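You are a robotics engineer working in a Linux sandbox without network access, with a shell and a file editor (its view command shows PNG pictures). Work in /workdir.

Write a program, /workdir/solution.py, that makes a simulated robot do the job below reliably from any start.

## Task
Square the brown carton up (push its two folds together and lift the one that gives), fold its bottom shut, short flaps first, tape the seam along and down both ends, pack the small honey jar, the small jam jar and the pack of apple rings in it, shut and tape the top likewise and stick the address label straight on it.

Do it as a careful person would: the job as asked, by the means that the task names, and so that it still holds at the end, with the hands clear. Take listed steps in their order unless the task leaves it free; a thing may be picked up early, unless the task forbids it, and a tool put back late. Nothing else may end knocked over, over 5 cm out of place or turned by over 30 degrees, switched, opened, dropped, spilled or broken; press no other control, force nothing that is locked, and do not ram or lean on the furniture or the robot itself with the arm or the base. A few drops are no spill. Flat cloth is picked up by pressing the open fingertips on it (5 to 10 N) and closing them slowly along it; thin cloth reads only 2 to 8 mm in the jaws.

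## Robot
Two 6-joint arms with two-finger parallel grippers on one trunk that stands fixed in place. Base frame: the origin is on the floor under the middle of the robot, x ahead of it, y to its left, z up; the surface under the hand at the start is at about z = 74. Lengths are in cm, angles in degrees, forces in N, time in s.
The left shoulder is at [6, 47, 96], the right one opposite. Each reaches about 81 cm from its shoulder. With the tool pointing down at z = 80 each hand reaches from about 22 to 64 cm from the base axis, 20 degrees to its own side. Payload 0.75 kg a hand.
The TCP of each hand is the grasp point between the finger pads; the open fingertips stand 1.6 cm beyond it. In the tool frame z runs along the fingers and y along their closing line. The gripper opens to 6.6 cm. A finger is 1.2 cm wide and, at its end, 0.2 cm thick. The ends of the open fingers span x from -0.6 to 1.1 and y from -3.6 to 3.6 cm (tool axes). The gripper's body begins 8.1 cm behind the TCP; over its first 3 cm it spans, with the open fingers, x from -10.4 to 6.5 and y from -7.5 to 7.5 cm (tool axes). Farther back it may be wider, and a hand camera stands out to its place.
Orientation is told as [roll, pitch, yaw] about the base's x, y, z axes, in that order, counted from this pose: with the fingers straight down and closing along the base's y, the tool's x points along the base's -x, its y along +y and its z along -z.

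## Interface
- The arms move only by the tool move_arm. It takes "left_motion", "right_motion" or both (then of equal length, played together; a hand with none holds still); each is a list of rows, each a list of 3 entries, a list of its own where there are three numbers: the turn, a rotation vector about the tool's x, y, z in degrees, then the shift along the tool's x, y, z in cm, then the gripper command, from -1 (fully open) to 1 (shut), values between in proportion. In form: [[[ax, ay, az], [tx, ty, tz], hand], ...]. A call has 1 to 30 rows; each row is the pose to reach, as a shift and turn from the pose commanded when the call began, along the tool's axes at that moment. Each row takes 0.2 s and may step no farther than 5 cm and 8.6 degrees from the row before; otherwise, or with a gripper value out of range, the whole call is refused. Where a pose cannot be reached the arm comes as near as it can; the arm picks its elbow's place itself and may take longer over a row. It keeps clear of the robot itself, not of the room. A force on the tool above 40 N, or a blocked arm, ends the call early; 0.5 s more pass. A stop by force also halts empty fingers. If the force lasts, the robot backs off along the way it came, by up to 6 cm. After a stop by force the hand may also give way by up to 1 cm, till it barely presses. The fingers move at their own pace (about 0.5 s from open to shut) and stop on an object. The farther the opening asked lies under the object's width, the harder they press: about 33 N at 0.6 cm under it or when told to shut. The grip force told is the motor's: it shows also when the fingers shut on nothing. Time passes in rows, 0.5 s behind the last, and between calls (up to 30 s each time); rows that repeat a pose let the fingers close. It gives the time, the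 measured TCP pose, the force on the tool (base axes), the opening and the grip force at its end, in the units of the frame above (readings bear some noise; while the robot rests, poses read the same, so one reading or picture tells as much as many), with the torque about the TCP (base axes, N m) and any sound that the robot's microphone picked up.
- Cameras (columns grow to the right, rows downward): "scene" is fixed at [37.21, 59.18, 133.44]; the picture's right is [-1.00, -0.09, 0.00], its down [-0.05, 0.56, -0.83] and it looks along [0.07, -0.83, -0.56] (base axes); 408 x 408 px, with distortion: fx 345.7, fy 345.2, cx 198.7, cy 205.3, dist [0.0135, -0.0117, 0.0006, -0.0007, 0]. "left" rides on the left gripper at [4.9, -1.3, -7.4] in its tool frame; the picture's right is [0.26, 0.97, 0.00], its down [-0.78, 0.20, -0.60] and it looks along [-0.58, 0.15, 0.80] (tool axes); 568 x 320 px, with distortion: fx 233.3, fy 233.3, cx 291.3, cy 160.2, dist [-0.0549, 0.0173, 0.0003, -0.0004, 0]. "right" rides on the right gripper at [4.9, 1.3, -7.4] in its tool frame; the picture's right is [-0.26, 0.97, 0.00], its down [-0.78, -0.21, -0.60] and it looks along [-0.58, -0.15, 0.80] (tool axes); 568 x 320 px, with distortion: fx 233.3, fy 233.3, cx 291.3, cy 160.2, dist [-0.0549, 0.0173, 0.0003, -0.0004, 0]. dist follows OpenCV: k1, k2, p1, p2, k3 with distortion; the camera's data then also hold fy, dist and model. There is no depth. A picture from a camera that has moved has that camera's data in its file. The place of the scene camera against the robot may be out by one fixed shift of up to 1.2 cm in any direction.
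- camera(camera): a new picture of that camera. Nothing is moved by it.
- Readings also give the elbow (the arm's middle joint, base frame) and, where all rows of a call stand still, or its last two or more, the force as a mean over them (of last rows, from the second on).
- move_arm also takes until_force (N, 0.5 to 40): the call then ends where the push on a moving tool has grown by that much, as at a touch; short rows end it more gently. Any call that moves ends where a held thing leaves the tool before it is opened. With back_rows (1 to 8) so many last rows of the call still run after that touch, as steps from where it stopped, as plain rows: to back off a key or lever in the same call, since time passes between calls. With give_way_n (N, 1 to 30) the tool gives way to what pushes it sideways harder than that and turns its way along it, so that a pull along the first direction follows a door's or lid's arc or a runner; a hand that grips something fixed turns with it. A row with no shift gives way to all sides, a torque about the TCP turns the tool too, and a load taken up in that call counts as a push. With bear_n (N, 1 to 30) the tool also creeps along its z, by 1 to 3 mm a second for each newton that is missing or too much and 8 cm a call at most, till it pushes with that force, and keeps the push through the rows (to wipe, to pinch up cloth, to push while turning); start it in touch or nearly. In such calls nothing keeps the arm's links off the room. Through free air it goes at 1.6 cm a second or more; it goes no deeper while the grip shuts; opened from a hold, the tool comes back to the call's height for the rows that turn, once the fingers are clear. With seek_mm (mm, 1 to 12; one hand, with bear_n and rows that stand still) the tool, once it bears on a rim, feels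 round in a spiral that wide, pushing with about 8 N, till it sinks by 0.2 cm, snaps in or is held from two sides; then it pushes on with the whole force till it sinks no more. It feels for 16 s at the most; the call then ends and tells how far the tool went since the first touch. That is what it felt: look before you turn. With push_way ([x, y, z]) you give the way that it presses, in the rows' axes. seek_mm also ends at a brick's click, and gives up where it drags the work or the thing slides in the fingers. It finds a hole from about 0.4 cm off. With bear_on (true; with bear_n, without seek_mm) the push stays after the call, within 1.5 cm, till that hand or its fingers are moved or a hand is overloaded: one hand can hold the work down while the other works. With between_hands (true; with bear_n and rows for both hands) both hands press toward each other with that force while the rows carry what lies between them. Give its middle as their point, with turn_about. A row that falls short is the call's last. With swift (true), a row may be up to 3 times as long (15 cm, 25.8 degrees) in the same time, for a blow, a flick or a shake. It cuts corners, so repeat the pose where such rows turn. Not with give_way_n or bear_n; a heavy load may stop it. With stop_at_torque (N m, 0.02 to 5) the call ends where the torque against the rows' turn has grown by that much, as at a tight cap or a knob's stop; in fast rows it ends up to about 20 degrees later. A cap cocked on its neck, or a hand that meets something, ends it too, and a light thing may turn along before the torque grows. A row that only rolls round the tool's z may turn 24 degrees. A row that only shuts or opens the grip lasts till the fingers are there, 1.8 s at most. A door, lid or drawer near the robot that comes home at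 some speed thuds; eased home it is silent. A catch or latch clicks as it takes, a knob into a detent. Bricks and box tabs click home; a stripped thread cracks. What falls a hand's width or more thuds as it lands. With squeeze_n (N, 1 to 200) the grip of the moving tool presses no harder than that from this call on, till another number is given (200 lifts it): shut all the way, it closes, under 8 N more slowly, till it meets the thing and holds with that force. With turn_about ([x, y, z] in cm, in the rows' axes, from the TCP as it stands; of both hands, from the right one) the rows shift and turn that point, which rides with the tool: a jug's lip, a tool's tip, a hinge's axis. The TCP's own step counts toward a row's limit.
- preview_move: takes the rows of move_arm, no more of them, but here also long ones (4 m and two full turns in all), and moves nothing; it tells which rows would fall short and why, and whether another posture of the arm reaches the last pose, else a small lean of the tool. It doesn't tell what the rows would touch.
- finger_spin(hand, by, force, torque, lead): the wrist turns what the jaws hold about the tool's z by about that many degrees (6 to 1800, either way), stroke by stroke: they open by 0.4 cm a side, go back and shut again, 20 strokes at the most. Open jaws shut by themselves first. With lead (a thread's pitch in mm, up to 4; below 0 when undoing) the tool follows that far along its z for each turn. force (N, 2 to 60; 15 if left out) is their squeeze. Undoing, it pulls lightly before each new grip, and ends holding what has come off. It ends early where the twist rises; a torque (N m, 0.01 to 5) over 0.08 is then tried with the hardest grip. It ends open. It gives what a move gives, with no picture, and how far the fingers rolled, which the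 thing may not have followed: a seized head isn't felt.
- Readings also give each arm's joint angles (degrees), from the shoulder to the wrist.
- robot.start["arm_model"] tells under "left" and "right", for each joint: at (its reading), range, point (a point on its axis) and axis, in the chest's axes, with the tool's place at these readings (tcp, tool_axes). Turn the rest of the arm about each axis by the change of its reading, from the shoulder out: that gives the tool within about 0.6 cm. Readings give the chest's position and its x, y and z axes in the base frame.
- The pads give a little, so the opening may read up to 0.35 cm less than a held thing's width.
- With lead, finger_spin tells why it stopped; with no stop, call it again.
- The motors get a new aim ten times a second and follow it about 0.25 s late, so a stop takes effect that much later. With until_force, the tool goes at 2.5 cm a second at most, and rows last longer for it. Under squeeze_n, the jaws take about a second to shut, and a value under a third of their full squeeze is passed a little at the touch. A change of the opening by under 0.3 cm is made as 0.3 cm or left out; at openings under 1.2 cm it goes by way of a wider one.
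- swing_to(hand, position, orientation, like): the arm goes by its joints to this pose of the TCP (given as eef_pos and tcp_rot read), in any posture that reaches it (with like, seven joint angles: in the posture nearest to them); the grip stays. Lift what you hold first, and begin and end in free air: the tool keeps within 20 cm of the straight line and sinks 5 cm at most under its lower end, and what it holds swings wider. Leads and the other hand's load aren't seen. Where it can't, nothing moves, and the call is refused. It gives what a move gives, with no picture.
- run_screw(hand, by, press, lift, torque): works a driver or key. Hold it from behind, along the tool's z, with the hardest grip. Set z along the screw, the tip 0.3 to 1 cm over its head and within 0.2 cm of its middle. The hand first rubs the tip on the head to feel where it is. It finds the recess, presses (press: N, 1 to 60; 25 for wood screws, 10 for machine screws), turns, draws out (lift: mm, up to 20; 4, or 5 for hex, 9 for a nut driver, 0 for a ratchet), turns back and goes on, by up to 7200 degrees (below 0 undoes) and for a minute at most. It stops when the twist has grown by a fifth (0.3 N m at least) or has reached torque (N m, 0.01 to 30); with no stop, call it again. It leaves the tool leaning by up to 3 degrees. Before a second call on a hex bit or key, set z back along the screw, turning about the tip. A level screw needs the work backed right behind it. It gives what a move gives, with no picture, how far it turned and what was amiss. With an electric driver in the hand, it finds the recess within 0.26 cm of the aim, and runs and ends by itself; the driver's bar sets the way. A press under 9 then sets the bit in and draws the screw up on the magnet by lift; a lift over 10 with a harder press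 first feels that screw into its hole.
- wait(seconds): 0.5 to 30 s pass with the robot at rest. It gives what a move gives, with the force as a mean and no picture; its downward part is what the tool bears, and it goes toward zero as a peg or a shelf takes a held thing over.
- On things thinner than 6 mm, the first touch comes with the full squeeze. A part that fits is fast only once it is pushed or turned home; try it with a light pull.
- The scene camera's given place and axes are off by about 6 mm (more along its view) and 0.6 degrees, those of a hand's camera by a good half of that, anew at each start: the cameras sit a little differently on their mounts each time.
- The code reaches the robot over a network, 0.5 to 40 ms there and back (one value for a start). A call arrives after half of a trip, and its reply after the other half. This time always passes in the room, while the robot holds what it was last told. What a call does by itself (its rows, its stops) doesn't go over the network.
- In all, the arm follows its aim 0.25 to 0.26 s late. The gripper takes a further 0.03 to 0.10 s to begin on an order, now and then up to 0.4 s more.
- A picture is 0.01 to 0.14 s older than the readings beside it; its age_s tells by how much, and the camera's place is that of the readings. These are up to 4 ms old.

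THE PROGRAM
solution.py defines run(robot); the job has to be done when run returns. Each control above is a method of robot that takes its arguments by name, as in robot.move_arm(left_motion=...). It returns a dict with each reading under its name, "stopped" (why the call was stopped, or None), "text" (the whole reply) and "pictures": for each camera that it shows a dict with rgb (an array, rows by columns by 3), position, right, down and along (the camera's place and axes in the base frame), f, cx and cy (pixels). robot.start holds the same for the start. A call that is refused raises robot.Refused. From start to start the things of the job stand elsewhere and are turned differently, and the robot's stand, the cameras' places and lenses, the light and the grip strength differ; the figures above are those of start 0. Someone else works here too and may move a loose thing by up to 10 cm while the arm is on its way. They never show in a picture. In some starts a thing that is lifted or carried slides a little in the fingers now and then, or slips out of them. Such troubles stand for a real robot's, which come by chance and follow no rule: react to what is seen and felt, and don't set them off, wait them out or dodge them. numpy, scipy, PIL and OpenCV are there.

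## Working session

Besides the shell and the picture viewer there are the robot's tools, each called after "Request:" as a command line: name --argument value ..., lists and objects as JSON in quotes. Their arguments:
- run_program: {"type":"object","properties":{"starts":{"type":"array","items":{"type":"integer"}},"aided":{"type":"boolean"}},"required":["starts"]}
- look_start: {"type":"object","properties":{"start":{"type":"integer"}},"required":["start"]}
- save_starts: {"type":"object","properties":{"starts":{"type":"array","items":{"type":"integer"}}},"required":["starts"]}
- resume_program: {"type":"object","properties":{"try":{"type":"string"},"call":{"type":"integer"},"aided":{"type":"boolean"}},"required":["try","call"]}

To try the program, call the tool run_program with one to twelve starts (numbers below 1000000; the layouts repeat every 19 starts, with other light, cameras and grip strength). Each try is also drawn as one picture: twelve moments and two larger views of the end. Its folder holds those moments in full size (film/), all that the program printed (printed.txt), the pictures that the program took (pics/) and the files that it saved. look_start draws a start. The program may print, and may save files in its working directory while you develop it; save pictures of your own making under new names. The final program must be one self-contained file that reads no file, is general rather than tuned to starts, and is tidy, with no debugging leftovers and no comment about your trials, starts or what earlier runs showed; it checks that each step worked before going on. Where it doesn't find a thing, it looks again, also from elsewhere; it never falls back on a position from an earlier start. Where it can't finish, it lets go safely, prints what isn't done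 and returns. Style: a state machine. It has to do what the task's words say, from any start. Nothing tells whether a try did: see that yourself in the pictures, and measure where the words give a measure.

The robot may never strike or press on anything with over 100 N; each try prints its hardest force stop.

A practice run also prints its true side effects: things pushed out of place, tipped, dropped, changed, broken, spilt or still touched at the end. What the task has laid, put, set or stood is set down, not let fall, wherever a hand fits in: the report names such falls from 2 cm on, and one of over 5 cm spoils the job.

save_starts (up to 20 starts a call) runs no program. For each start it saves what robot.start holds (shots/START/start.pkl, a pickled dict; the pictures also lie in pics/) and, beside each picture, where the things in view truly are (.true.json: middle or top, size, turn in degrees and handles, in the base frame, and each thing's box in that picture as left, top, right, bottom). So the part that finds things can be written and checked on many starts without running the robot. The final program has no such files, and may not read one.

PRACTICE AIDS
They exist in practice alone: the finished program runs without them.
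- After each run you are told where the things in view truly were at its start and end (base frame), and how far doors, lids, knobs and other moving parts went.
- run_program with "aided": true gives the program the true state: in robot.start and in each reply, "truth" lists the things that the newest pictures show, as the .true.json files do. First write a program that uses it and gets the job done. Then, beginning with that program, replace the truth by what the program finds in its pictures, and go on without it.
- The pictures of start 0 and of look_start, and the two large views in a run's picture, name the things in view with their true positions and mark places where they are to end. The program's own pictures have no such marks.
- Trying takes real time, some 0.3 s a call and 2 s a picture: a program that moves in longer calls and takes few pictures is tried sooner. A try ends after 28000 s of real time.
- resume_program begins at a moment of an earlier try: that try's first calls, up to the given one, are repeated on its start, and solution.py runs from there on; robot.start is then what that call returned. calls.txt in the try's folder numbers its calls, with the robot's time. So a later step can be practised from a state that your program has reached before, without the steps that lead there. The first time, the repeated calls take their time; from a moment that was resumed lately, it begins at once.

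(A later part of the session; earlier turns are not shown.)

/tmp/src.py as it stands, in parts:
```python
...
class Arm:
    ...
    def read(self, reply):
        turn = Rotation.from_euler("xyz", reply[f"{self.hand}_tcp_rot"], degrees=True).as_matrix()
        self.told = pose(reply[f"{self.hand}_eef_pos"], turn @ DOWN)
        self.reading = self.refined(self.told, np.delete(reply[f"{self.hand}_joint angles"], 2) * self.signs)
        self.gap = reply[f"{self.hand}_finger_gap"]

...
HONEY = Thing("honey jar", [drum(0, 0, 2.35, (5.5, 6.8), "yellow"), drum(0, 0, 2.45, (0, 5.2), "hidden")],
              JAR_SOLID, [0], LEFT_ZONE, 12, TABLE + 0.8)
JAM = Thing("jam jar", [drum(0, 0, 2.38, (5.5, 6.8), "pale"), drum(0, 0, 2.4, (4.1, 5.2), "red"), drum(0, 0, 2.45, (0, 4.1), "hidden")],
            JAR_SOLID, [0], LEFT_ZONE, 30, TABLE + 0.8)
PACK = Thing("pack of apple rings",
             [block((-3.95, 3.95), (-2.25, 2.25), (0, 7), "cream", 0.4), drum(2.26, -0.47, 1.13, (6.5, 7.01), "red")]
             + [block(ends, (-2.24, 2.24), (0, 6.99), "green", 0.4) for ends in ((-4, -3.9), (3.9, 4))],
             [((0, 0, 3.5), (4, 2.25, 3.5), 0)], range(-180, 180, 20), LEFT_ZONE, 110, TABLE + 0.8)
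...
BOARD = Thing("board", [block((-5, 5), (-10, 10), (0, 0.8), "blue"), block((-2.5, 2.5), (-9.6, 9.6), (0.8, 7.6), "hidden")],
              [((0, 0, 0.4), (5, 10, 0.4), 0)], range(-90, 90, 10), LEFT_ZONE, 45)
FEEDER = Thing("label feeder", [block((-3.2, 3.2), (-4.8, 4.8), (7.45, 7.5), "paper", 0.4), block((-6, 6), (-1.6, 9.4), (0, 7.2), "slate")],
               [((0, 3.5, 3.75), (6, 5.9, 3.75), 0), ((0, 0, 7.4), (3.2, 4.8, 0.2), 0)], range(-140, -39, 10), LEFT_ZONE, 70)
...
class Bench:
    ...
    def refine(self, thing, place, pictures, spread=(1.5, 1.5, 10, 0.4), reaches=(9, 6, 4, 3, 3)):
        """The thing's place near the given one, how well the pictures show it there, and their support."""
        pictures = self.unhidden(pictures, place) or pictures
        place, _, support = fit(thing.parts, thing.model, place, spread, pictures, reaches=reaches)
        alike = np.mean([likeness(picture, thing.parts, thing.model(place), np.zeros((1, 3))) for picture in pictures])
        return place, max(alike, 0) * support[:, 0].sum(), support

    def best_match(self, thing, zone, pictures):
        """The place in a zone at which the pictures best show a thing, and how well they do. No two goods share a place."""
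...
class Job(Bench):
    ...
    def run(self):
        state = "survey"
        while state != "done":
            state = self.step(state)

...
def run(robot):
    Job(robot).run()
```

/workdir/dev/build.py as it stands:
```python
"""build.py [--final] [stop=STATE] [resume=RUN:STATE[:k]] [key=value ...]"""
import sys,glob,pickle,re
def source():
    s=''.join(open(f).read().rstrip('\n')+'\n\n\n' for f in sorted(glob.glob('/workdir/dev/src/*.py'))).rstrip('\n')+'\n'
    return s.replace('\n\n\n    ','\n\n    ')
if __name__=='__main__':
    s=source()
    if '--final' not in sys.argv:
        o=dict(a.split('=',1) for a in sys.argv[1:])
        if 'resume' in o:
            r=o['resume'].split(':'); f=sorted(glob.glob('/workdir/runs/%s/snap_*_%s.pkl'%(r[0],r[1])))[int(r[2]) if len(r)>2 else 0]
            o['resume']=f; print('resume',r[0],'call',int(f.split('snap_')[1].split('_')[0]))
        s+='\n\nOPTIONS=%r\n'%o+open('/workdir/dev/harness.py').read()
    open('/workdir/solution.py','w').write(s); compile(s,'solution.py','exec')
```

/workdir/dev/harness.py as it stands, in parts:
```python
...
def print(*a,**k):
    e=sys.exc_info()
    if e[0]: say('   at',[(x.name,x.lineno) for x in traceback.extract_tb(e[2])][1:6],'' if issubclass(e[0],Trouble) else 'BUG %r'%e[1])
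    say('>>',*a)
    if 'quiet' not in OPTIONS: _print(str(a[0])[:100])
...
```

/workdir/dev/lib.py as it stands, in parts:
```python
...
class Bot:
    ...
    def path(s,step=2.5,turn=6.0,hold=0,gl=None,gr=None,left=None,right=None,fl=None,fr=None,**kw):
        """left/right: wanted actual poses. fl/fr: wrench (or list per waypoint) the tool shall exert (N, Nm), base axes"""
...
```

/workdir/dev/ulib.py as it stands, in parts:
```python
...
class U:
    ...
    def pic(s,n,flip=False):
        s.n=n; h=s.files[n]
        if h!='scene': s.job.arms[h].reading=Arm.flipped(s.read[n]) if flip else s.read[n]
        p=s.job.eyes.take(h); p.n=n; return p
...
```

```bash
cd /workdir && cat dev/src/d_things.py | head -220
```

```text
# ---------------------------------------------------------------- the things

CARD = 0.35
FLAP = 7.15
HINGE = (4.8, 4.42)  # height of the long and of the short flaps' creases over the middle of the walls


def carton_parts():
    parts = []
    for i in range(4):
        half = (10.0, 7.0)[i % 2]
        parts.append(block((-half, half), (-HINGE[i % 2], HINGE[i % 2]), (-CARD, 0), "card", 0.8))
        parts += [block((-half + (0.05, 0.39)[i % 2], half - (0.05, 0.39)[i % 2]), (0, FLAP), (-CARD / 2, CARD / 2), "card", 0.8)] * 2
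    return parts


CARTON = carton_parts()


def carton_places(M, corner, upper, lower):
    """Poses of the walls and flaps. M lies in the middle of the tube with y along it, corner is the
    angle between the walls, upper and lower are the angles of the flaps toward +y and -y."""
    c, s = cos(corner), sin(corner)
    places = []
    walls = [((-7 * c, 0, -7 * s), 0), ((10, 0, 0), corner), ((7 * c, 0, 7 * s), 180), ((-10, 0, 0), 180 + corner)]
    for i, (middle, turn) in enumerate(walls):
        wall = M @ pose(middle, ry(-turn))
        places += [wall, wall @ pose((0, HINGE[i % 2], -CARD / 2), rx(upper[i])),
                   wall @ pose((0, -HINGE[i % 2], -CARD / 2), rz(180) @ rx(lower[i]))]
    return places


def lying_carton(place):
    """The carton on its front wall, from x, y and yaw of its middle when flat, and the angle of its corners."""
    corner = place[3] if len(place) > 3 else 2
    M = planar(*place[:3]) @ pose((7 * cos(corner) - 7, 0, CARD + 7 * sin(corner)))
    return carton_places(M, corner, [0] * 4, [0] * 4)


RIM_ON_FLAPS, RIM_ON_BOTTOM = TABLE + 16.75, TABLE + 9.9
FAR_LONG, FAR_SHORT, NEAR_LONG, NEAR_SHORT = 5, 6, 7, 8  # the upper flaps at +w, +u, -w and -u
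LONGS, SHORTS = [FAR_LONG, NEAR_LONG], [FAR_SHORT, NEAR_SHORT]


def on_bottom(place):
    return len(place) > 4 and place[3] < RIM_ON_BOTTOM + 3


def standing_carton(place):
    """The upright carton, from x, y, yaw and height of its rim, its corners' angle and its upper flaps' angles."""
    M = planar(*place[:4]) @ pose((0, 0, -HINGE[0]), rx(90))
    return carton_places(M, place[4], place[5:], [90 * on_bottom(place)] * 4)


def carton_model(place):
    return standing_carton(place) if len(place) > 4 else lying_carton(place)


def carton_points(places):
    return np.vstack([apply(M, part.points[::3]) for part, M in zip(CARTON, places)])


def carton_panels(places):
    """A block for each wall and flap, thickened on the outside."""
    return [(M @ pose(part.points.mean(0) - 1.5 * Z), np.ptp(part.points, axis=0) / 2 + 1.5 * Z, 0) for part, M in zip(CARTON, places)]


def carton_solid(places):
    """A block around the whole carton."""
    points = apply(inverse(places[0]), carton_points(places))
    return places[0] @ pose((points.min(0) + points.max(0)) / 2), np.ptp(points, axis=0) / 2, 0


class Thing:
    """A rigid thing on the table. Its place is x, y, yaw and the height of its foot."""

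    def __init__(self, name, parts, solids, yaws, zone, quality, foot=TABLE, lie=np.eye(4)):
        self.name, self.parts, self.shapes, self.yaws, self.zone, self.foot = name, parts, solids, yaws, zone, foot
        self.quality = quality  # that a find must have to be believed
        self.lie = lie  # how it is turned over

    def model(self, place):
        return [planar(*np.r_[place, self.foot][:4]) @ self.lie] * len(self.parts)

    def solids(self, place):
        return [(self.model(place)[0] @ pose(middle), vec(*half), radius) for middle, half, radius in self.shapes]

    def likely_places(self, zone, pictures, more):
        return search(self.parts, self.model, zone, self.yaws, pictures, 3 + more)


class Toppled(Thing):
    """A thing that has fallen over. It may lie anywhere, so it is sought by its strong colours alone, and at more places."""

    def __init__(self, thing, parts, lie, quality=25):
        super().__init__(thing.name, parts, thing.shapes, range(-180, 180, 30), WHOLE_TABLE, quality, lie=lie)

    def likely_places(self, zone, pictures, more):
        return search([part for part in self.parts if part.colour != "pale"], self.model, zone, self.yaws, pictures, 16 + more)


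LEFT_ZONE, RIGHT_ZONE, WHOLE_TABLE = ((25, 66), (-10, 32)), ((33, 64), (-60, -28)), ((22, 80), (-78, 42))
JAR_SOLID = [((0, 0, 2.4), (0, 0, 2.4), 2.5), ((0, 0, 3.4), (1.8, 1.8, 3.4), 0)]

GUN = Thing("tape gun",
            [drum(3.4, 0.85, 5.4, (0.5, 5.3), "orange"), drum(3.4, 0.85, 3.7, (0.5, 5.45), "red"),
             block((-15.35, -2.6), (-2.77, -0.67), (1.4, 4.4), "red")],
            [((3.4, 0.85, 2.9), (2.2, 5.4, 2.9), 0), ((3.4, 0.85, 2.9), (5.4, 2.2, 2.9), 0), ((3.4, 0.85, 2.9), (4.2, 4.2, 2.9), 0),
             ((11.2, -3.6, 2.9), (4.2, 2.7, 2.9), 0), ((-9.3, -1.72, 2.2), (6.1, 1.2, 2.2), 0)],
            range(-50, 51, 10), RIGHT_ZONE, 100)
GUN_PLATE = Prism([(-3.9, -3.5), (14.2, -5.8), (14.6, -4.9), (6.7, 2.1), (-3.9, 2.1)], 0, 0.4, "hidden")
FALLEN_GUNS = GUN_ON_PLATE, GUN_ON_ROLL, *GUNS_ON_EDGE = [
    Thing(GUN.name, GUN.parts + [GUN_PLATE], GUN.shapes, range(-180, 180, 20), WHOLE_TABLE, 70, lie=pose(height * Z, R) @ pose(-2.9 * Z))
    for height, R in ((2.9, np.eye(3)), (2.7, ry(-3.7) @ rx(180)), (5.6, ry(-23.5) @ rx(-90)), (8.7, ry(51) @ rx(-90)))]
HONEY = Thing("honey jar", [drum(0, 0, 2.35, (5.5, 6.8), "yellow"), drum(0, 0, 2.45, (0, 5.2), "hidden")],
              JAR_SOLID, [0], LEFT_ZONE, 12, TABLE + 0.8)
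JAM = Thing("jam jar", [drum(0, 0, 2.38, (5.5, 6.8), "pale"), drum(0, 0, 2.4, (4.1, 5.2), "red"), drum(0, 0, 2.45, (0, 4.1), "hidden")],
            JAR_SOLID, [0], LEFT_ZONE, 30, TABLE + 0.8)
PACK = Thing("pack of apple rings",
             [block((-3.95, 3.95), (-2.25, 2.25), (0, 7), "cream", 0.4), drum(2.26, -0.47, 1.13, (6.5, 7.01), "red")]
             + [block(ends, (-2.24, 2.24), (0, 6.99), "green", 0.4) for ends in ((-4, -3.9), (3.9, 4))],
             [((0, 0, 3.5), (4, 2.25, 3.5), 0)], range(-180, 180, 20), LEFT_ZONE, 110, TABLE + 0.8)
JAR_LABEL, JAR_ON_SIDE = drum(0, 0, 2.45, (0.95, 4.5), "hidden"), pose((-3.4, 0, 2.45), ry(90))
TOPPLED = {
    HONEY: Toppled(HONEY, [drum(0, 0, 2.35, ends, "yellow") for ends in ((0.1, 0.95), (4.5, 6.8))] + [JAR_LABEL], JAR_ON_SIDE),
    JAM: Toppled(JAM, [drum(0, 0, 2.4, ends, "red") for ends in ((0.1, 0.95), (4.5, 5.6))] + [JAR_LABEL, drum(0, 0, 2.38, (5.6, 6.8), "pale")], JAR_ON_SIDE),
    PACK: Toppled(PACK, PACK.parts[:1] + PACK.parts[2:], pose((0, 3.5, 2.25), rx(90)), PACK.quality)}
BOARD = Thing("board", [block((-5, 5), (-10, 10), (0, 0.8), "blue"), block((-2.5, 2.5), (-9.6, 9.6), (0.8, 7.6), "hidden")],
              [((0, 0, 0.4), (5, 10, 0.4), 0)], range(-90, 90, 10), LEFT_ZONE, 45)
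FEEDER = Thing("label feeder", [block((-3.2, 3.2), (-4.8, 4.8), (7.45, 7.5), "paper", 0.4), block((-6, 6), (-1.6, 9.4), (0, 7.2), "slate")],
               [((0, 3.5, 3.75), (6, 5.9, 3.75), 0), ((0, 0, 7.4), (3.2, 4.8, 0.2), 0)], range(-140, -39, 10), LEFT_ZONE, 70)
LABEL = [block((-4.8, 4.8), (-3.2, 3.2), (0, 0.05), "paper", 0.4)]
GOODS = (HONEY, JAM, PACK)
THINGS = (GUN, FEEDER, BOARD) + GOODS
```

```bash
cd /workdir && grep -n "def find_things" -B2 -A75 dev/src/f_bench.py; ls runs/090_start451 | head; ls shots/100; python3 - <<'E'
import json,glob,numpy as np
for s in range(100,119):
    f=glob.glob('/workdir/shots/%d/**/*scene*.true.json'%s,recursive=True)[0]
    d=json.load(open(f))
    if s==100: print(json.dumps(d)[:2500])
    break
E
```

```text
293-        return best(place[:3] + rz(place[2]) @ shift for shift in (0 * X, 2.5 * X, -2.5 * X, 2.5 * Y, -2.5 * Y, 180 * Z))
294-
295:    def find_things(self, things, hand):
296-        """Look for things where they were last or where such things stand, then all over the table."""
297-        missing = list(things)
298-        for attempt in range(3):
299-            known = [self.places[thing.name][:2] for thing in missing if thing.name in self.places]
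300-            target = np.mean(known or np.transpose(missing[0].zone), axis=0)
301-            pictures = [self.eyes.take("scene")] + self.views(hand, vec(*target, 78), 4, (32 + 4 * attempt, 40 + 4 * attempt))
302-            for thing in list(missing):
303-                zone = zone_round(self.places[thing.name], 15) if thing.name in self.places else thing.zone
304-                place, quality = self.best_match(thing, WHOLE_TABLE if attempt == 2 else zone, pictures)
305-                if quality > thing.quality:
306-                    self.places[thing.name] = place
307-                    self.lost.discard(thing.name)
308-                    missing.remove(thing)
309-            self.park(hand)
310-            if not missing:
311-                return
312-        self.astray |= {thing.name for thing in missing} & set(PACKING) & set(self.places)
313-        raise Trouble("not found: " + ", ".join(thing.name for thing in missing))
314-
315-    def best_kind(self, kinds, zone, pictures):
316-        """Of the ways in which a thing may lie, the one that the pictures best show in a zone; its place, and whether to believe it."""
317-        kind, place, quality = max(((kind, *self.best_match(kind, zone, pictures)) for kind in kinds), key=lambda option: option[2])
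318-        return kind, place, quality > kind.quality
319-
320-    def find_fallen(self, kinds, hand):
321-        """Look all around where a thing fell, then closely at the likeliest spot. Returns which of its kinds lies there."""
322-        place = self.places[kinds[0].name]
323-        for span, count in ((32, 7), (5, 4)):
324-            pictures = [self.eyes.take("scene")] + self.views(hand, vec(*place[:2], 78), count, scatter=span / 2)
325-            zone = [np.clip(ends, *limits) for ends, limits in zip(zone_round(place, span), WHOLE_TABLE)]
326-            kind, place, found = self.best_kind(kinds, zone, pictures)
327-        if not found:
328-            raise Trouble(f"the fallen {kind.name} is not found")
329-        self.places[kind.name] = place
330-        return kind
331-
332-    def close_look(self, thing, hand):
333-        """Renew a thing's place from the hand that hovers over it. Returns by how much that moves it."""
334-        before = self.places[thing.name]
335-        pictures = [self.eyes.take("scene"), self.eyes.take(hand)]
336-        place, _, support = self.refine(thing, before, pictures, (1, 1, 5, 0.1), (14, 9, 6, 4, 3))
337-        if not supported(support[-1:], 7, 0.6 if thing is JAM else 0.35):  # any pale edge passes for a white lid
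338-            self.find_things([thing], hand)
339-            raise Trouble(f"the {thing.name} had to be looked for anew")
340-        self.places[thing.name] = place
341-        return planar(*place) @ inverse(planar(*before))
342-
343-    def tape_seen(self):
344-        """For spots along the tape's track, from the near wall over the top to the far wall: whether they differ from the card beside them."""
345-        track = np.r_[-13.3, -11.6, np.linspace(-9, 9, 10), 11.6, 13.3]
346-        u = np.clip(track, -10.35, 10.35)
347-        spots = np.stack(np.broadcast_arrays(u[:, None], vec(-4.2, -1, 1, 4.2), (CARD + abs(u) - abs(track))[:, None]), -1)
348-        normals = np.where((abs(track) > 10.35)[:, None], np.sign(u)[:, None] * X, Z)
349-        contrast = np.zeros(len(track))
350-        for picture in self.pictures:
351-            pixels, seen = picture.project(apply(self.frame, spots))
352-            rays = apply(inverse(self.frame), picture.pose[:3, 3]) - spots[:, 0]
353-            facing = (rays * normals).sum(1) > 0.12 * np.linalg.norm(rays, axis=1)
354-            light = np.log(picture.sample(picture.rgb, pixels) + 5)
355-            light -= light.mean(2, keepdims=True)
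356-            differences = np.linalg.norm(light[:, [1, 2]] - light[:, [0, 3]], axis=2).min(1)
357-            contrast = np.maximum(contrast, differences * (facing & seen.all(1) & (picture.share("dark", pixels).max(1) < 0.5)))
358-        return contrast
calib.pkl
calls.txt
film
film.png
pics
printed.txt
solution.py
pics
start.pkl
{"time_s": 0.0, "things": [{"name": "small honey jar", "centre": [51.8, 5.9, 78.2], "size": [5.0, 5.0, 6.8], "yaw": -119.0, "tilt": 0, "foot_top_z": [74.8, 81.6], "box": [132, 189, 150, 217]}, {"name": "brown carton inside", "top": [49.6, -19.5, 81.3], "size": [18.8, 12.8], "yaw": -92.0}, {"name": "small jam jar", "centre": [45.5, 9.5, 78.2], "size": [5.0, 5.0, 6.8], "yaw": -119.0, "tilt": 0, "foot_top_z": [74.8, 81.6], "box": [106, 190, 126, 217]}, {"name": "pack of apple rings", "centre": [39.0, 13.1, 78.3], "size": [8.0, 4.5, 7.0], "yaw": -119.0, "tilt": 0, "foot_top_z": [74.8, 81.8], "box": [78, 186, 102, 221]}, {"name": "address label", "centre": [63.1, 9.8, 81.5], "size": [6.4, 9.6, 0.0], "yaw": -111.0, "tilt": 0, "foot_top_z": [81.4, 81.6], "box": [153, 171, 186, 185]}, {"name": "brown carton left bottom flap", "centre": [45.9, -16.3, 74.8], "handles": [[43.2, -18.5, 74.9]], "moves": "turns", "axis": [-0.03, -1.0, 0.03], "pivot": [49.5, -16.4, 74.8], "now": 0.0, "shut_open": [90.0, 0.0], "box": [135, 244, 183, 284]}, {"name": "brown carton front bottom flap", "centre": [45.5, -19.3, 74.2], "handles": [[42.8, -16.0, 74.2]], "moves": "turns", "axis": [0.03, 1.0, 0.0], "pivot": [49.0, -19.4, 74.2], "now": 0.0, "shut_open": [90.0, 0.0], "box": [134, 254, 181, 305]}, {"name": "brown carton back bottom flap", "centre": [45.1, -33.3, 75.1], "handles": [[42.3, -36.5, 75.1]], "moves": "turns", "axis": [-0.03, -1.0, 0.0], "pivot": [48.7, -33.4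, 75.1], "now": 0.0, "shut_open": [90.0, 0.0], "box": [157, 275, 228, 350]}, {"name": "brown carton left wall", "centre": [53.9, -16.6, 74.8], "moves": "turns", "axis": [-1.0, 0.03, 0.0], "pivot": [53.8, -23.6, 74.9], "now": 2.0, "shut_open": [90.0, 0.0], "box": [159, 233, 215, 274]}, {"name": "brown carton right bottom flap", "centre": [45.4, -36.4, 74.4], "handles": [[42.7, -34.0, 74.3]], "moves": "turns", "axis": [0.03, 1.0, -0.03], "pivot": [49.0, -36.4, 74.4], "now": -0.0, "shut_open": [90.0, 0.0], "box": [199, 334, 228, 350]}, {"name": "brown carton back wall", "centre": [53.5, -33.6, 75.1], "moves": "turns", "axis": [-1.0, 0.03, 0.0], "pivot": [53.2, -43.6, 74.9], "now": 178.0, "shut_open": [90.0, 0.0], "box": [182, 260, 267, 336]}, {"name": "farm goods board", "centre": [45.5, 9.5, 74.4], "size": [10.0, 20.0, 0.8], "yaw": -119.0, "tilt": 0, "foot_top_z": [74.0, 74.8], "box": [80, 203, 153, 226]}, {"name": "brown carton right wall", "centre": [53.4, -36.6, 74.4], "moves": "turns", "axis": [-1.0, 0.03, 0.0], "pivot
```

```bash
cd /workdir && sed -n 255,294p dev/src/f_bench.py; sed -n 1,60p runs/090_start451/calls.txt | cut -c1-110 | tail -5; ls runs/090_start451/pics | grep png | head -45 | tr '\n' ' '; python3 - <<'E'
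import json,glob,numpy as np
for s in range(114,133):
    T={}
    for f in glob.glob('/workdir/shots/%d/**/*.true.json'%s,recursive=True):
        for t in json.load(open(f))['things']: T[t['name']]=t
    g=lambda n:(T[n]['centre'][:2],T[n].get('yaw')) if n in T else None
    print(s%19,g('farm goods board'),g('small jam jar'),g('small honey jar'),g('pack of apple rings'),g('address label'))
E
```

```text
    def gone(self, thing):
        """Whether the latest pictures show that a thing is no longer at its place."""
        before = self.places[thing.name]
        pictures = self.unhidden(self.pictures, before)
        if not pictures:
            return False
        place, _, support = fit(thing.parts, thing.model, before, (1, 1, 5, 0.1), pictures, reaches=(6, 4, 3))
        shares = [found / open_view for found, open_view in support if open_view >= 12]
        return bool(shares) and (max(shares) < 0.55 or np.linalg.norm(place[:2] - before[:2]) > 1.5)

    def unhidden(self, pictures, place):
        """Those pictures in which the carton does not stand in the way to a place."""
        target = vec(*place[:2], TABLE + 5)
        solids = carton_panels(carton_model(self.carton)) if self.in_carton(place) else self.carton_solids()
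        return [picture for picture in pictures if not solids or clearance(np.linspace(target, picture.pose[:3, 3], 40), solids) > 1.5]

    def in_carton(self, place):
        return self.carton is not None and on_bottom(self.carton) and np.all(abs(apply(inverse(self.frame), (*place[:2], 0))[:2]) < (10, 7))

    def refine(self, thing, place, pictures, spread=(1.5, 1.5, 10, 0.4), reaches=(9, 6, 4, 3, 3)):
        """The thing's place near the given one, how well the pictures show it there, and their support."""
        pictures = self.unhidden(pictures, place) or pictures
        place, _, support = fit(thing.parts, thing.model, place, spread, pictures, reaches=reaches)
        alike = np.mean([likeness(picture, thing.parts, thing.model(place), np.zeros((1, 3))) for picture in pictures])
        return place, max(alike, 0) * support[:, 0].sum(), support

    def best_match(self, thing, zone, pictures):
        """The place in a zone at which the pictures best show a thing, and how well they do. No two goods share a place."""
        others = [self.places[name] for name in set(PACKING) & set(self.places) - self.lost - {thing.name}]
        taken = [place[:2] for place in others + [apply(self.frame, M[:3, 3]) for M, _, _ in self.contents] if thing.name in PACKING]

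        def best(starts):
            options = (self.refine(thing, np.r_[start, thing.foot], pictures) for start in starts)
            return max(((place, quality * all(np.linalg.norm(place[:2] - spot) > 4 for spot in taken)) for place, quality, _ in options),
                       key=lambda option: option[1])

        place = best(thing.likely_places(zone, pictures, len(taken)))[0]
        return best(place[:3] + rz(place[2]) @ shift for shift in (0 * X, 2.5 * X, -2.5 * X, 2.5 * Y, -2.5 * Y, 180 * Z))

56 60.2 s camera
57 61.8 s swing_to
58 63.2 s swing_to
59 64.2 s wait
60 64.3 s camera
000_left.png 000_right.png 000_scene.png 001_scene.png 005_scene.png 007_left.png 009_right.png 013_left.png 016_left.png 020_left.png 024_left.png 028_left.png 031_left.png 036_left.png 040_left.png 051_right.png 056_right.png 060_right.png 065_right.png 070_right.png 073_right.png 078_right.png 082_right.png 085_scene.png 086_scene.png 092_right.png 098_right.png 104_right.png 111_right.png 116_scene.png 120_left.png 125_left.png 130_left.png 133_left.png 137_scene.png 139_left.png 141_right.png 144_scene.png 146_left.png 151_scene.png 153_left.png 156_scene.png 158_left.png 161_scene.png 163_left.png 0 ([39.1, 11.8], -84.0) ([39.1, 11.8], -84.0) ([46.4, 12.6], -84.0) ([31.8, 11.1], -84.0) ([58.0, 11.1], -87.0)
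1 ([33.1, 11.5], -168.0) ([33.1, 11.5], -168.0) ([34.6, 4.4], -168.0) ([31.5, 18.7], -168.0) ([53.9, 9.0], -63.0)
2 ([39.6, 3.6], -99.0) ([39.6, 3.6], -99.0) ([46.8, 2.5], -99.0) ([32.3, 4.8], -99.0) ([56.6, -0.8], -88.0)
3 ([37.4, 15.3], 116.0) ([37.4, 15.3], 116.0) ([30.9, 12.2], 116.0) ([44.1, 18.5], 116.0) ([56.6, 13.9], -65.0)
4 ([41.4, 15.9], 1.0) ([41.4, 15.9], 1.0) ([41.3, 23.2], 1.0) ([41.5, 8.5], 1.0) ([52.6, 16.1], -87.0)
5 ([45.5, 9.5], -119.0) ([45.5, 9.5], -119.0) ([51.8, 5.9], -119.0) ([39.0, 13.1], -119.0) ([63.1, 9.8], -111.0)
6 ([31.4, 16.7], 7.0) ([31.4, 16.7], 7.0) ([30.5, 23.9], 7.0) ([32.3, 9.4], 7.0) ([57.7, 14.6], -74.0)
7 ([38.1, 9.4], -89.0) ([38.1, 9.4], -89.0) ([45.4, 9.5], -89.0) ([30.7, 9.3], -89.0) ([57.6, 8.6], -89.0)
8 ([43.1, 10.9], -80.0) ([43.1, 10.9], -80.0) ([50.3, 12.1], -80.0) ([35.8, 9.6], -80.0) ([62.7, 11.4], -83.0)
9 ([39.0, 4.0], -87.0) ([39.0, 4.0], -87.0) ([46.3, 4.3], -87.0) ([31.7, 3.6], -87.0) ([57.9, 2.1], -116.0)
10 ([34.2, 16.5], -23.0) ([34.2, 16.5], -23.0) ([37.1, 23.2], -23.0) ([31.3, 9.7], -23.0) ([53.9, 15.6], -79.0)
11 ([38.4, 25.1], -119.0) ([38.4, 25.1], -119.0) ([44.8, 21.6], -119.0) ([31.9, 28.6], -119.0) ([57.1, 20.6], -75.0)
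12 ([38.3, 14.0], 61.0) ([38.3, 14.0], 61.0) ([31.9, 17.5], 61.0) ([44.8, 10.4], 61.0) ([56.6, 9.3], -87.0)
13 ([36.8, 20.5], 45.0) ([36.8, 20.5], 45.0) ([31.6, 25.7], 45.0) ([42.0, 15.3], 45.0) ([57.9, 17.6], -91.0)
14 ([37.3, 11.4], -118.0) ([37.3, 11.4], -118.0) ([43.7, 7.9], -118.0) ([30.8, 14.9], -118.0) ([54.2, 8.3], -81.0)
15 ([36.1, 17.0], 41.0) ([36.1, 17.0], 41.0) ([31.3, 22.5], 41.0) ([41.0, 11.4], 41.0) ([52.4, 13.3], -80.0)
16 ([34.9, 5.9], -11.0) ([34.9, 5.9], -11.0) ([36.3, 13.1], -11.0) ([33.4, -1.3], -11.0) ([49.5, 7.3], -78.0)
17 ([44.0, 9.2], -175.0) ([44.0, 9.2], -175.0) ([44.7, 1.9], -175.0) ([43.3, 16.6], -175.0) ([60.8, 9.0], -95.0)
18 ([40.6, 18.8], -74.0) ([40.6, 18.8], -74.0) ([47.6, 20.8], -74.0) ([33.5, 16.8], -74.0) ([57.8, 16.4], -90.0)
```

```bash
cd /workdir && cat > dev/uboard.py <<'E'
import sys
exec(open('/workdir/dev/ulib.py').read())
from multiprocessing import Pool
TRUE={}
for s in range(114,133):
    T={}
    for f in glob.glob('/workdir/shots/%d/**/*.true.json'%s,recursive=True):
        for t in json.load(open(f))['things']: T[t['name']]=t
    TRUE[s%19]=T
def one(run):
    u=U(run); job=u.job; L=int(run.split('start')[1])%19
    seq=[(n,u.files[n]) for n in u.ns]
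    k=next(i for i in range(22,len(seq)) if seq[i][1]=='scene' and all(e=='left' for _,e in seq[i+1:i+5]))
    P=[u.pic(n) for n,_ in seq[k:k+5]]
    out=[]
    for thing in (FEEDER,BOARD,PACK,HONEY,JAM):
        place,q=job.best_match(thing,thing.zone,P); job.places[thing.name]=place
        out.append((place,q))
    t=TRUE[L]['farm goods board']
    b,q=out[1]
    mean=np.mean([o[0][:2] for o in out[2:]],0)
    pl,q2,_=job.refine(BOARD,np.r_[mean,b[2:]],P)
    return '%s L%d board err %s yaw %.0f q %.0f | from goods: mean err %s -> %s yaw %.0f q %.0f'%(run,L,np.round(b[:2]-t['centre'][:2],1),(b[2]-t['yaw']+90)%180-90,q,np.round(mean-t['centre'][:2],1),np.round(pl[:2]-t['centre'][:2],1),(pl[2]-t['yaw']+90)%180-90,q2)
if __name__=='__main__':
    with Pool(6) as p:
        for r in p.imap(one,sys.argv[1:]): print(r,flush=True)
E
nproc; head -12 dev/vlib.py; time python3 dev/uboard.py $(ls runs | grep -E '^(090|089)_')
```

```text
2
import sys,glob,pickle,json,os,time,warnings; warnings.simplefilter('ignore')
sys.path.insert(0,'/workdir/dev')
import build as _b; _s=_b.source(); open('/tmp/src.py','w').write(_s); exec(compile(_s,'/tmp/src.py','exec'))
np.set_printoptions(precision=2,suppress=True,linewidth=170)
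import lib as L
def loadlog(r): return pickle.load(open(glob.glob('/workdir/runs/%s*/log.pkl'%r)[0],'rb'))
def alltruth(log):
    d={}
    for e in log:
        for t in e['reply'].get('truth',[]): d[t['name']]=t
    return d
class TB:
089_start430 L12 board err [-0.3  0.3] yaw 0 q 138 | from goods: mean err [-0.2  0.2] -> [-0.3  0.3] yaw 0 q 138
089_start431 L13 board err [-0.4  0.3] yaw 0 q 126 | from goods: mean err [-0.3  0.3] -> [-0.4  0.3] yaw 0 q 126
089_start432 L14 board err [ 1.6 -0.7] yaw -0 q 124 | from goods: mean err [-0.2  0.3] -> [-0.2  0.3] yaw -0 q 142
089_start433 L15 board err [-0.   0.3] yaw 0 q 142 | from goods: mean err [0.1 0.3] -> [-0.   0.3] yaw 0 q 142
089_start434 L16 board err [0.1 0.3] yaw 0 q 44 | from goods: mean err [0.1 0.3] -> [0.1 0.3] yaw 0 q 44
089_start435 L17 board err [-0.4  0.2] yaw 0 q 138 | from goods: mean err [-0.4  0.2] -> [-0.4  0.2] yaw 0 q 137
089_start436 L18 board err [-0.1  0.4] yaw -0 q 143 | from goods: mean err [-0.   0.5] -> [-0.1  0.4] yaw -0 q 143
089_start437 L0 board err [-0.1  0.6] yaw 0 q 99 | from goods: mean err [0.  0.5] -> [-0.1  0.6] yaw 0 q 99
089_start438 L1 board err [-0.4  0.5] yaw 1 q 86 | from goods: mean err [-0.4  0.5] -> [-0.4  0.5] yaw 1 q 86
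089_start439 L2 board err [-0.6 -0. ] yaw -1 q 73 | from goods: mean err [-0.4 -0.2] -> [-0.6 -0. ] yaw -0 q 73
089_start440 L3 board err [-0.3  0.6] yaw 0 q 130 | from goods: mean err [-0.2  0.6] -> [-0.3  0.6] yaw 0 q 130
089_start441 L4 board err [-0.5 -0. ] yaw -0 q 108 | from goods: mean err [-0.4 -0.1] -> [-0.5 -0. ] yaw -0 q 108
090_start437 L0 board err [-0.1  0.5] yaw 0 q 101 | from goods: mean err [0.  0.5] -> [-0.1  0.5] yaw 0 q 102
090_start438 L1 board err [-0.4  0.5] yaw 1 q 89 | from goods: mean err [-0.4  0.5] -> [-0.4  0.5] yaw 1 q 89
090_start442 L5 board err [-0.6 -1. ] yaw -0 q 41 | from goods: mean err [ 6.2 -0.3] -> [ 4.2 -3.7] yaw -1 q 35
090_start443 L6 board err [-0.2  0.2] yaw 0 q 73 | from goods: mean err [9.1 2. ] -> [7.8 1.6] yaw 6 q 4
090_start444 L7 board err [ 0.2 -0. ] yaw -0 q 149 | from goods: mean err [ 0.3 -0.1] -> [ 0.2 -0. ] yaw -0 q 149
090_start445 L8 board err [-0.1  0.3] yaw 0 q 151 | from goods: mean err [0.  0.3] -> [-0.1  0.3] yaw 0 q 151
090_start446 L9 board err [0.2 0.1] yaw 0 q 60 | from goods: mean err [0.3 0.1] -> [0.2 0.1] yaw 0 q 60
090_start447 L10 board err [-0.1 -0.3] yaw -1 q 113 | from goods: mean err [-0.2 -0.4] -> [-0.1 -0.3] yaw -1 q 112
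090_start448 L11 board err [-0.2  0.3] yaw 0 q 116 | from goods: mean err [-0.1  0.3] -> [-0.2  0.3] yaw 0 q 116
090_start449 L12 board err [-0.3  0. ] yaw 0 q 146 | from goods: mean err [-0.2 -0. ] -> [-0.3  0. ] yaw 0 q 145
090_start450 L13 board err [-0.2  0.2] yaw 0 q 168 | from goods: mean err [-0.1  0.2] -> [-0.2  0.3] yaw 0 q 167
090_start451 L14 board err [-0.2  0.4] yaw -0 q 125 | from goods: mean err [-0.1  0.4] -> [-0.2  0.3] yaw -0 q 125
real	2m35.177s
user	5m2.607s
sys	0m0.623s
```

```bash
cd /workdir && cat > /tmp/ub2.py <<'E'
import sys
sys.argv=sys.argv[:1]
exec(open('/workdir/dev/uboard.py').read().split("def one")[0])
for run in ('090_start442','090_start443'):
    u=U(run); job=u.job; L=int(run.split('start')[1])%19
    seq=[(n,u.files[n]) for n in u.ns]
    print(seq[20:50])
    k=next(i for i in range(22,len(seq)) if seq[i][1]=='scene' and all(e=='left' for _,e in seq[i+1:i+5]))
    P=[u.pic(n) for n,_ in seq[k:k+5]]
    for thing in (FEEDER,BOARD,PACK,HONEY,JAM):
        place,q=job.best_match(thing,thing.zone,P); job.places[thing.name]=place
        print(run,thing.name,place,round(q),thing.quality)
    print(open('/workdir/runs/%s/printed.txt'%run).read()[:1500])
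E
python3 /tmp/ub2.py; cat runs/090_start451/printed.txt; sed -n 135,215p runs/090_start451/calls.txt | tr '\n' ';'
```

```text
[(81, 'scene'), (82, 'scene'), (88, 'right'), (94, 'right'), (100, 'right'), (108, 'right'), (113, 'scene'), (116, 'left'), (121, 'left'), (124, 'left'), (129, 'left'), (134, 'scene'), (136, 'left'), (138, 'right'), (141, 'scene'), (143, 'left'), (148, 'scene'), (150, 'left'), (153, 'scene'), (155, 'left'), (157, 'scene'), (159, 'left'), (163, 'scene'), (165, 'left'), (167, 'right'), (169, 'scene'), (171, 'left'), (175, 'scene'), (177, 'left'), (179, 'scene')]
090_start442 label feeder [ 61.23   8.66 -94.42  74.6 ] 60 70
090_start442 board [44.91  8.47 60.54 74.73] 41 45
090_start442 pack of apple rings [  38.76   12.28 -118.64   75.1 ] 180 110
090_start442 honey jar [51.41  5.03  0.26 74.82] 22 12
090_start442 jam jar [64.86 10.35 -0.58 74.8 ] 6 30
put_in: stopped in row 8 (right hand): the held thing left the tool; the commanded pose is now the measured one
find_good: the fallen honey jar is not found
find_good: the fallen honey jar is not found
find_good: the fallen honey jar is not found
find_good: the fallen honey jar is not found
find_good: the fallen honey jar is not found
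find_good: the fallen honey jar is not found
find_good: the fallen honey jar is not found
find_good: the fallen honey jar is not found
find_good: the fallen honey jar is not found
find_good: the fallen honey jar is not found
find_good: the fallen honey jar is not found
find_good: the fallen honey jar is not found
find_good: the fallen honey jar is not found
find_good: the fallen honey jar is not found
find_good: the fallen honey jar is not found
find_good: the fallen honey jar is not found
recover: tried too often
Not finished: the goods are not all packed; its top is not taped shut; the label is not stuck on

[(85, 'scene'), (86, 'scene'), (92, 'right'), (98, 'right'), (104, 'right'), (111, 'right'), (116, 'scene'), (123, 'left'), (128, 'left'), (132, 'left'), (136, 'left'), (140, 'scene'), (144, 'left'), (149, 'left'), (153, 'left'), (158, 'left'), (161, 'scene'), (163, 'left'), (165, 'right'), (168, 'scene'), (170, 'left'), (174, 'scene'), (176, 'left'), (178, 'scene'), (180, 'left'), (183, 'scene'), (185, 'left'), (187, 'right'), (192, 'scene'), (200, 'scene')]
090_start443 label feeder [ 57.44  14.85 -74.1   74.06] 436 70
090_start443 board [31.17 16.95  7.49 73.95] 73 45
090_start443 pack of apple rings [ 60.27  14.94 -71.43  74.6 ] 42 110
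090_start443 honey jar [30.2  24.15  0.63 74.56] 43 12
090_start443 jam jar [31.19 16.95  7.42 74.82] 101 30
The label lies 0 degrees off the seam's direction.

put_in: the jam jar had to be looked for anew
The label lies 2 degrees off the seam's direction.
135 179.0 s camera;136 180.1 s wait;137 180.1 s camera;138 187.1 s move_arm;139 187.8 s move_arm;140 187.9 s camera;141 188.9 s wait;142 188.9 s camera;143 192.3 s move_arm;144 194.6 s swing_to;145 196.9 s swing_to;146 196.9 s camera;147 198.0 s wait;148 198.0 s camera;149 199.1 s wait;150 199.1 s camera;151 202.4 s swing_to;152 203.7 s swing_to;153 203.7 s camera;154 204.8 s wait;155 204.8 s camera;156 206.1 s move_arm;157 208.0 s move_arm;158 214.6 s move_arm;159 215.9 s move_arm;160 215.9 s camera;161 217.0 s wait;162 217.0 s camera;163 220.2 s move_arm;164 220.2 s camera;165 221.2 s wait;166 221.3 s camera;167 223.0 s move_arm;168 223.0 s camera;169 224.1 s wait;170 224.1 s camera;171 227.3 s move_arm;172 229.2 s swing_to;173 231.1 s swing_to;174 231.1 s camera;175 232.2 s wait;176 232.2 s camera;177 233.2 s wait;178 233.3 s camera;179 233.6 s camera;180 235.3 s swing_to;181 236.8 s swing_to;182 237.8 s wait;183 237.8 s camera;184 239.1 s swing_to;185 240.3 s swing_to;186 241.4 s wait;187 241.4 s camera;188 242.9 s swing_to;189 244.4 s swing_to;190 245.4 s wait;191 245.5 s camera;192 247.1 s swing_to;193 248.7 s swing_to;194 249.8 s wait;195 249.8 s camera;196 256.4 s swing_to;197 258.1 s swing_to;198 258.1 s camera;199 259.1 s wait;200 259.2 s camera;201 260.2 s wait;202 260.2 s camera;203 262.1 s swing_to;204 263.6 s swing_to;205 265.7 s swing_to;206 267.7 s swing_to;207 267.7 s camera;208 269.3 s move_arm;209 270.7 s move_arm;210 272.0 s move_arm;211 274.6 s move_arm;212 276.7 s move_arm;213 281.7 s move_arm;214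 281.7 s camera;215 286.4 s move_arm;
```

```bash
cd /workdir && ls runs/090_start451/pics | grep 'scene.png' | head -24 | tr '\n' ' '; cat dev/picsheet.py; python3 - <<'E'
import cv2,numpy as np,glob,os
d='/workdir/runs/090_start451/pics/'
ns=[int(os.path.basename(f)[:3]) for f in sorted(glob.glob(d+'???_scene.png'))]
ns=[n for n in ns if 130<n<270][:16]
ims=[]
for n in ns:
    im=cv2.imread(d+'%03d_scene.png'%n)[140:340,50:260]
    im=cv2.resize(im,None,fx=2,fy=2,interpolation=cv2.INTER_CUBIC); cv2.putText(im,str(n),(5,20),0,0.7,(0,0,255),2); ims.append(im)
while len(ims)%4: ims.append(ims[0]*0)
cv2.imwrite('/workdir/view/a.png',np.vstack([np.hstack(ims[i:i+4]) for i in range(0,len(ims),4)]))
E
```

```text
000_scene.png 001_scene.png 005_scene.png 085_scene.png 086_scene.png 116_scene.png 137_scene.png 144_scene.png 151_scene.png 156_scene.png 161_scene.png 167_scene.png 174_scene.png 182_scene.png 186_scene.png 190_scene.png 196_scene.png 201_scene.png 221_scene.png 230_scene.png 237_scene.png 240_scene.png 245_scene.png 257_scene.png """picsheet.py RUN_startS cols scale n1 n2 ... : contact sheet from the pics/ folder -> view/a.png"""
import sys,glob,cv2,numpy as np
run,c,s=sys.argv[1],int(sys.argv[2]),float(sys.argv[3]); ims=[]
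for n in sys.argv[4:]:
    r=run
    if ':' in n: r,n=n.split(':'); r=run.split('_')[0]+'_start'+r
    f=sorted(glob.glob('/workdir/runs/%s/pics/%03d_*.png'%(r,int(n))))[0]
    im=cv2.resize(cv2.imread(f),None,fx=s,fy=s,interpolation=cv2.INTER_AREA if s<1 else cv2.INTER_CUBIC); cv2.putText(im,r[9:]+':'+n,(3,14),0,.5,(0,0,255),1); ims.append(im)
H=max(i.shape[0] for i in ims); W=max(i.shape[1] for i in ims)
ims=[np.pad(i,((0,H-i.shape[0]),(0,W-i.shape[1]),(0,0))) for i in ims]; ims+=[ims[0]*0]*(-len(ims)%c)
cv2.imwrite('/workdir/view/a.png',np.vstack([np.hstack(ims[i:i+c]) for i in range(0,len(ims),c)]))
```

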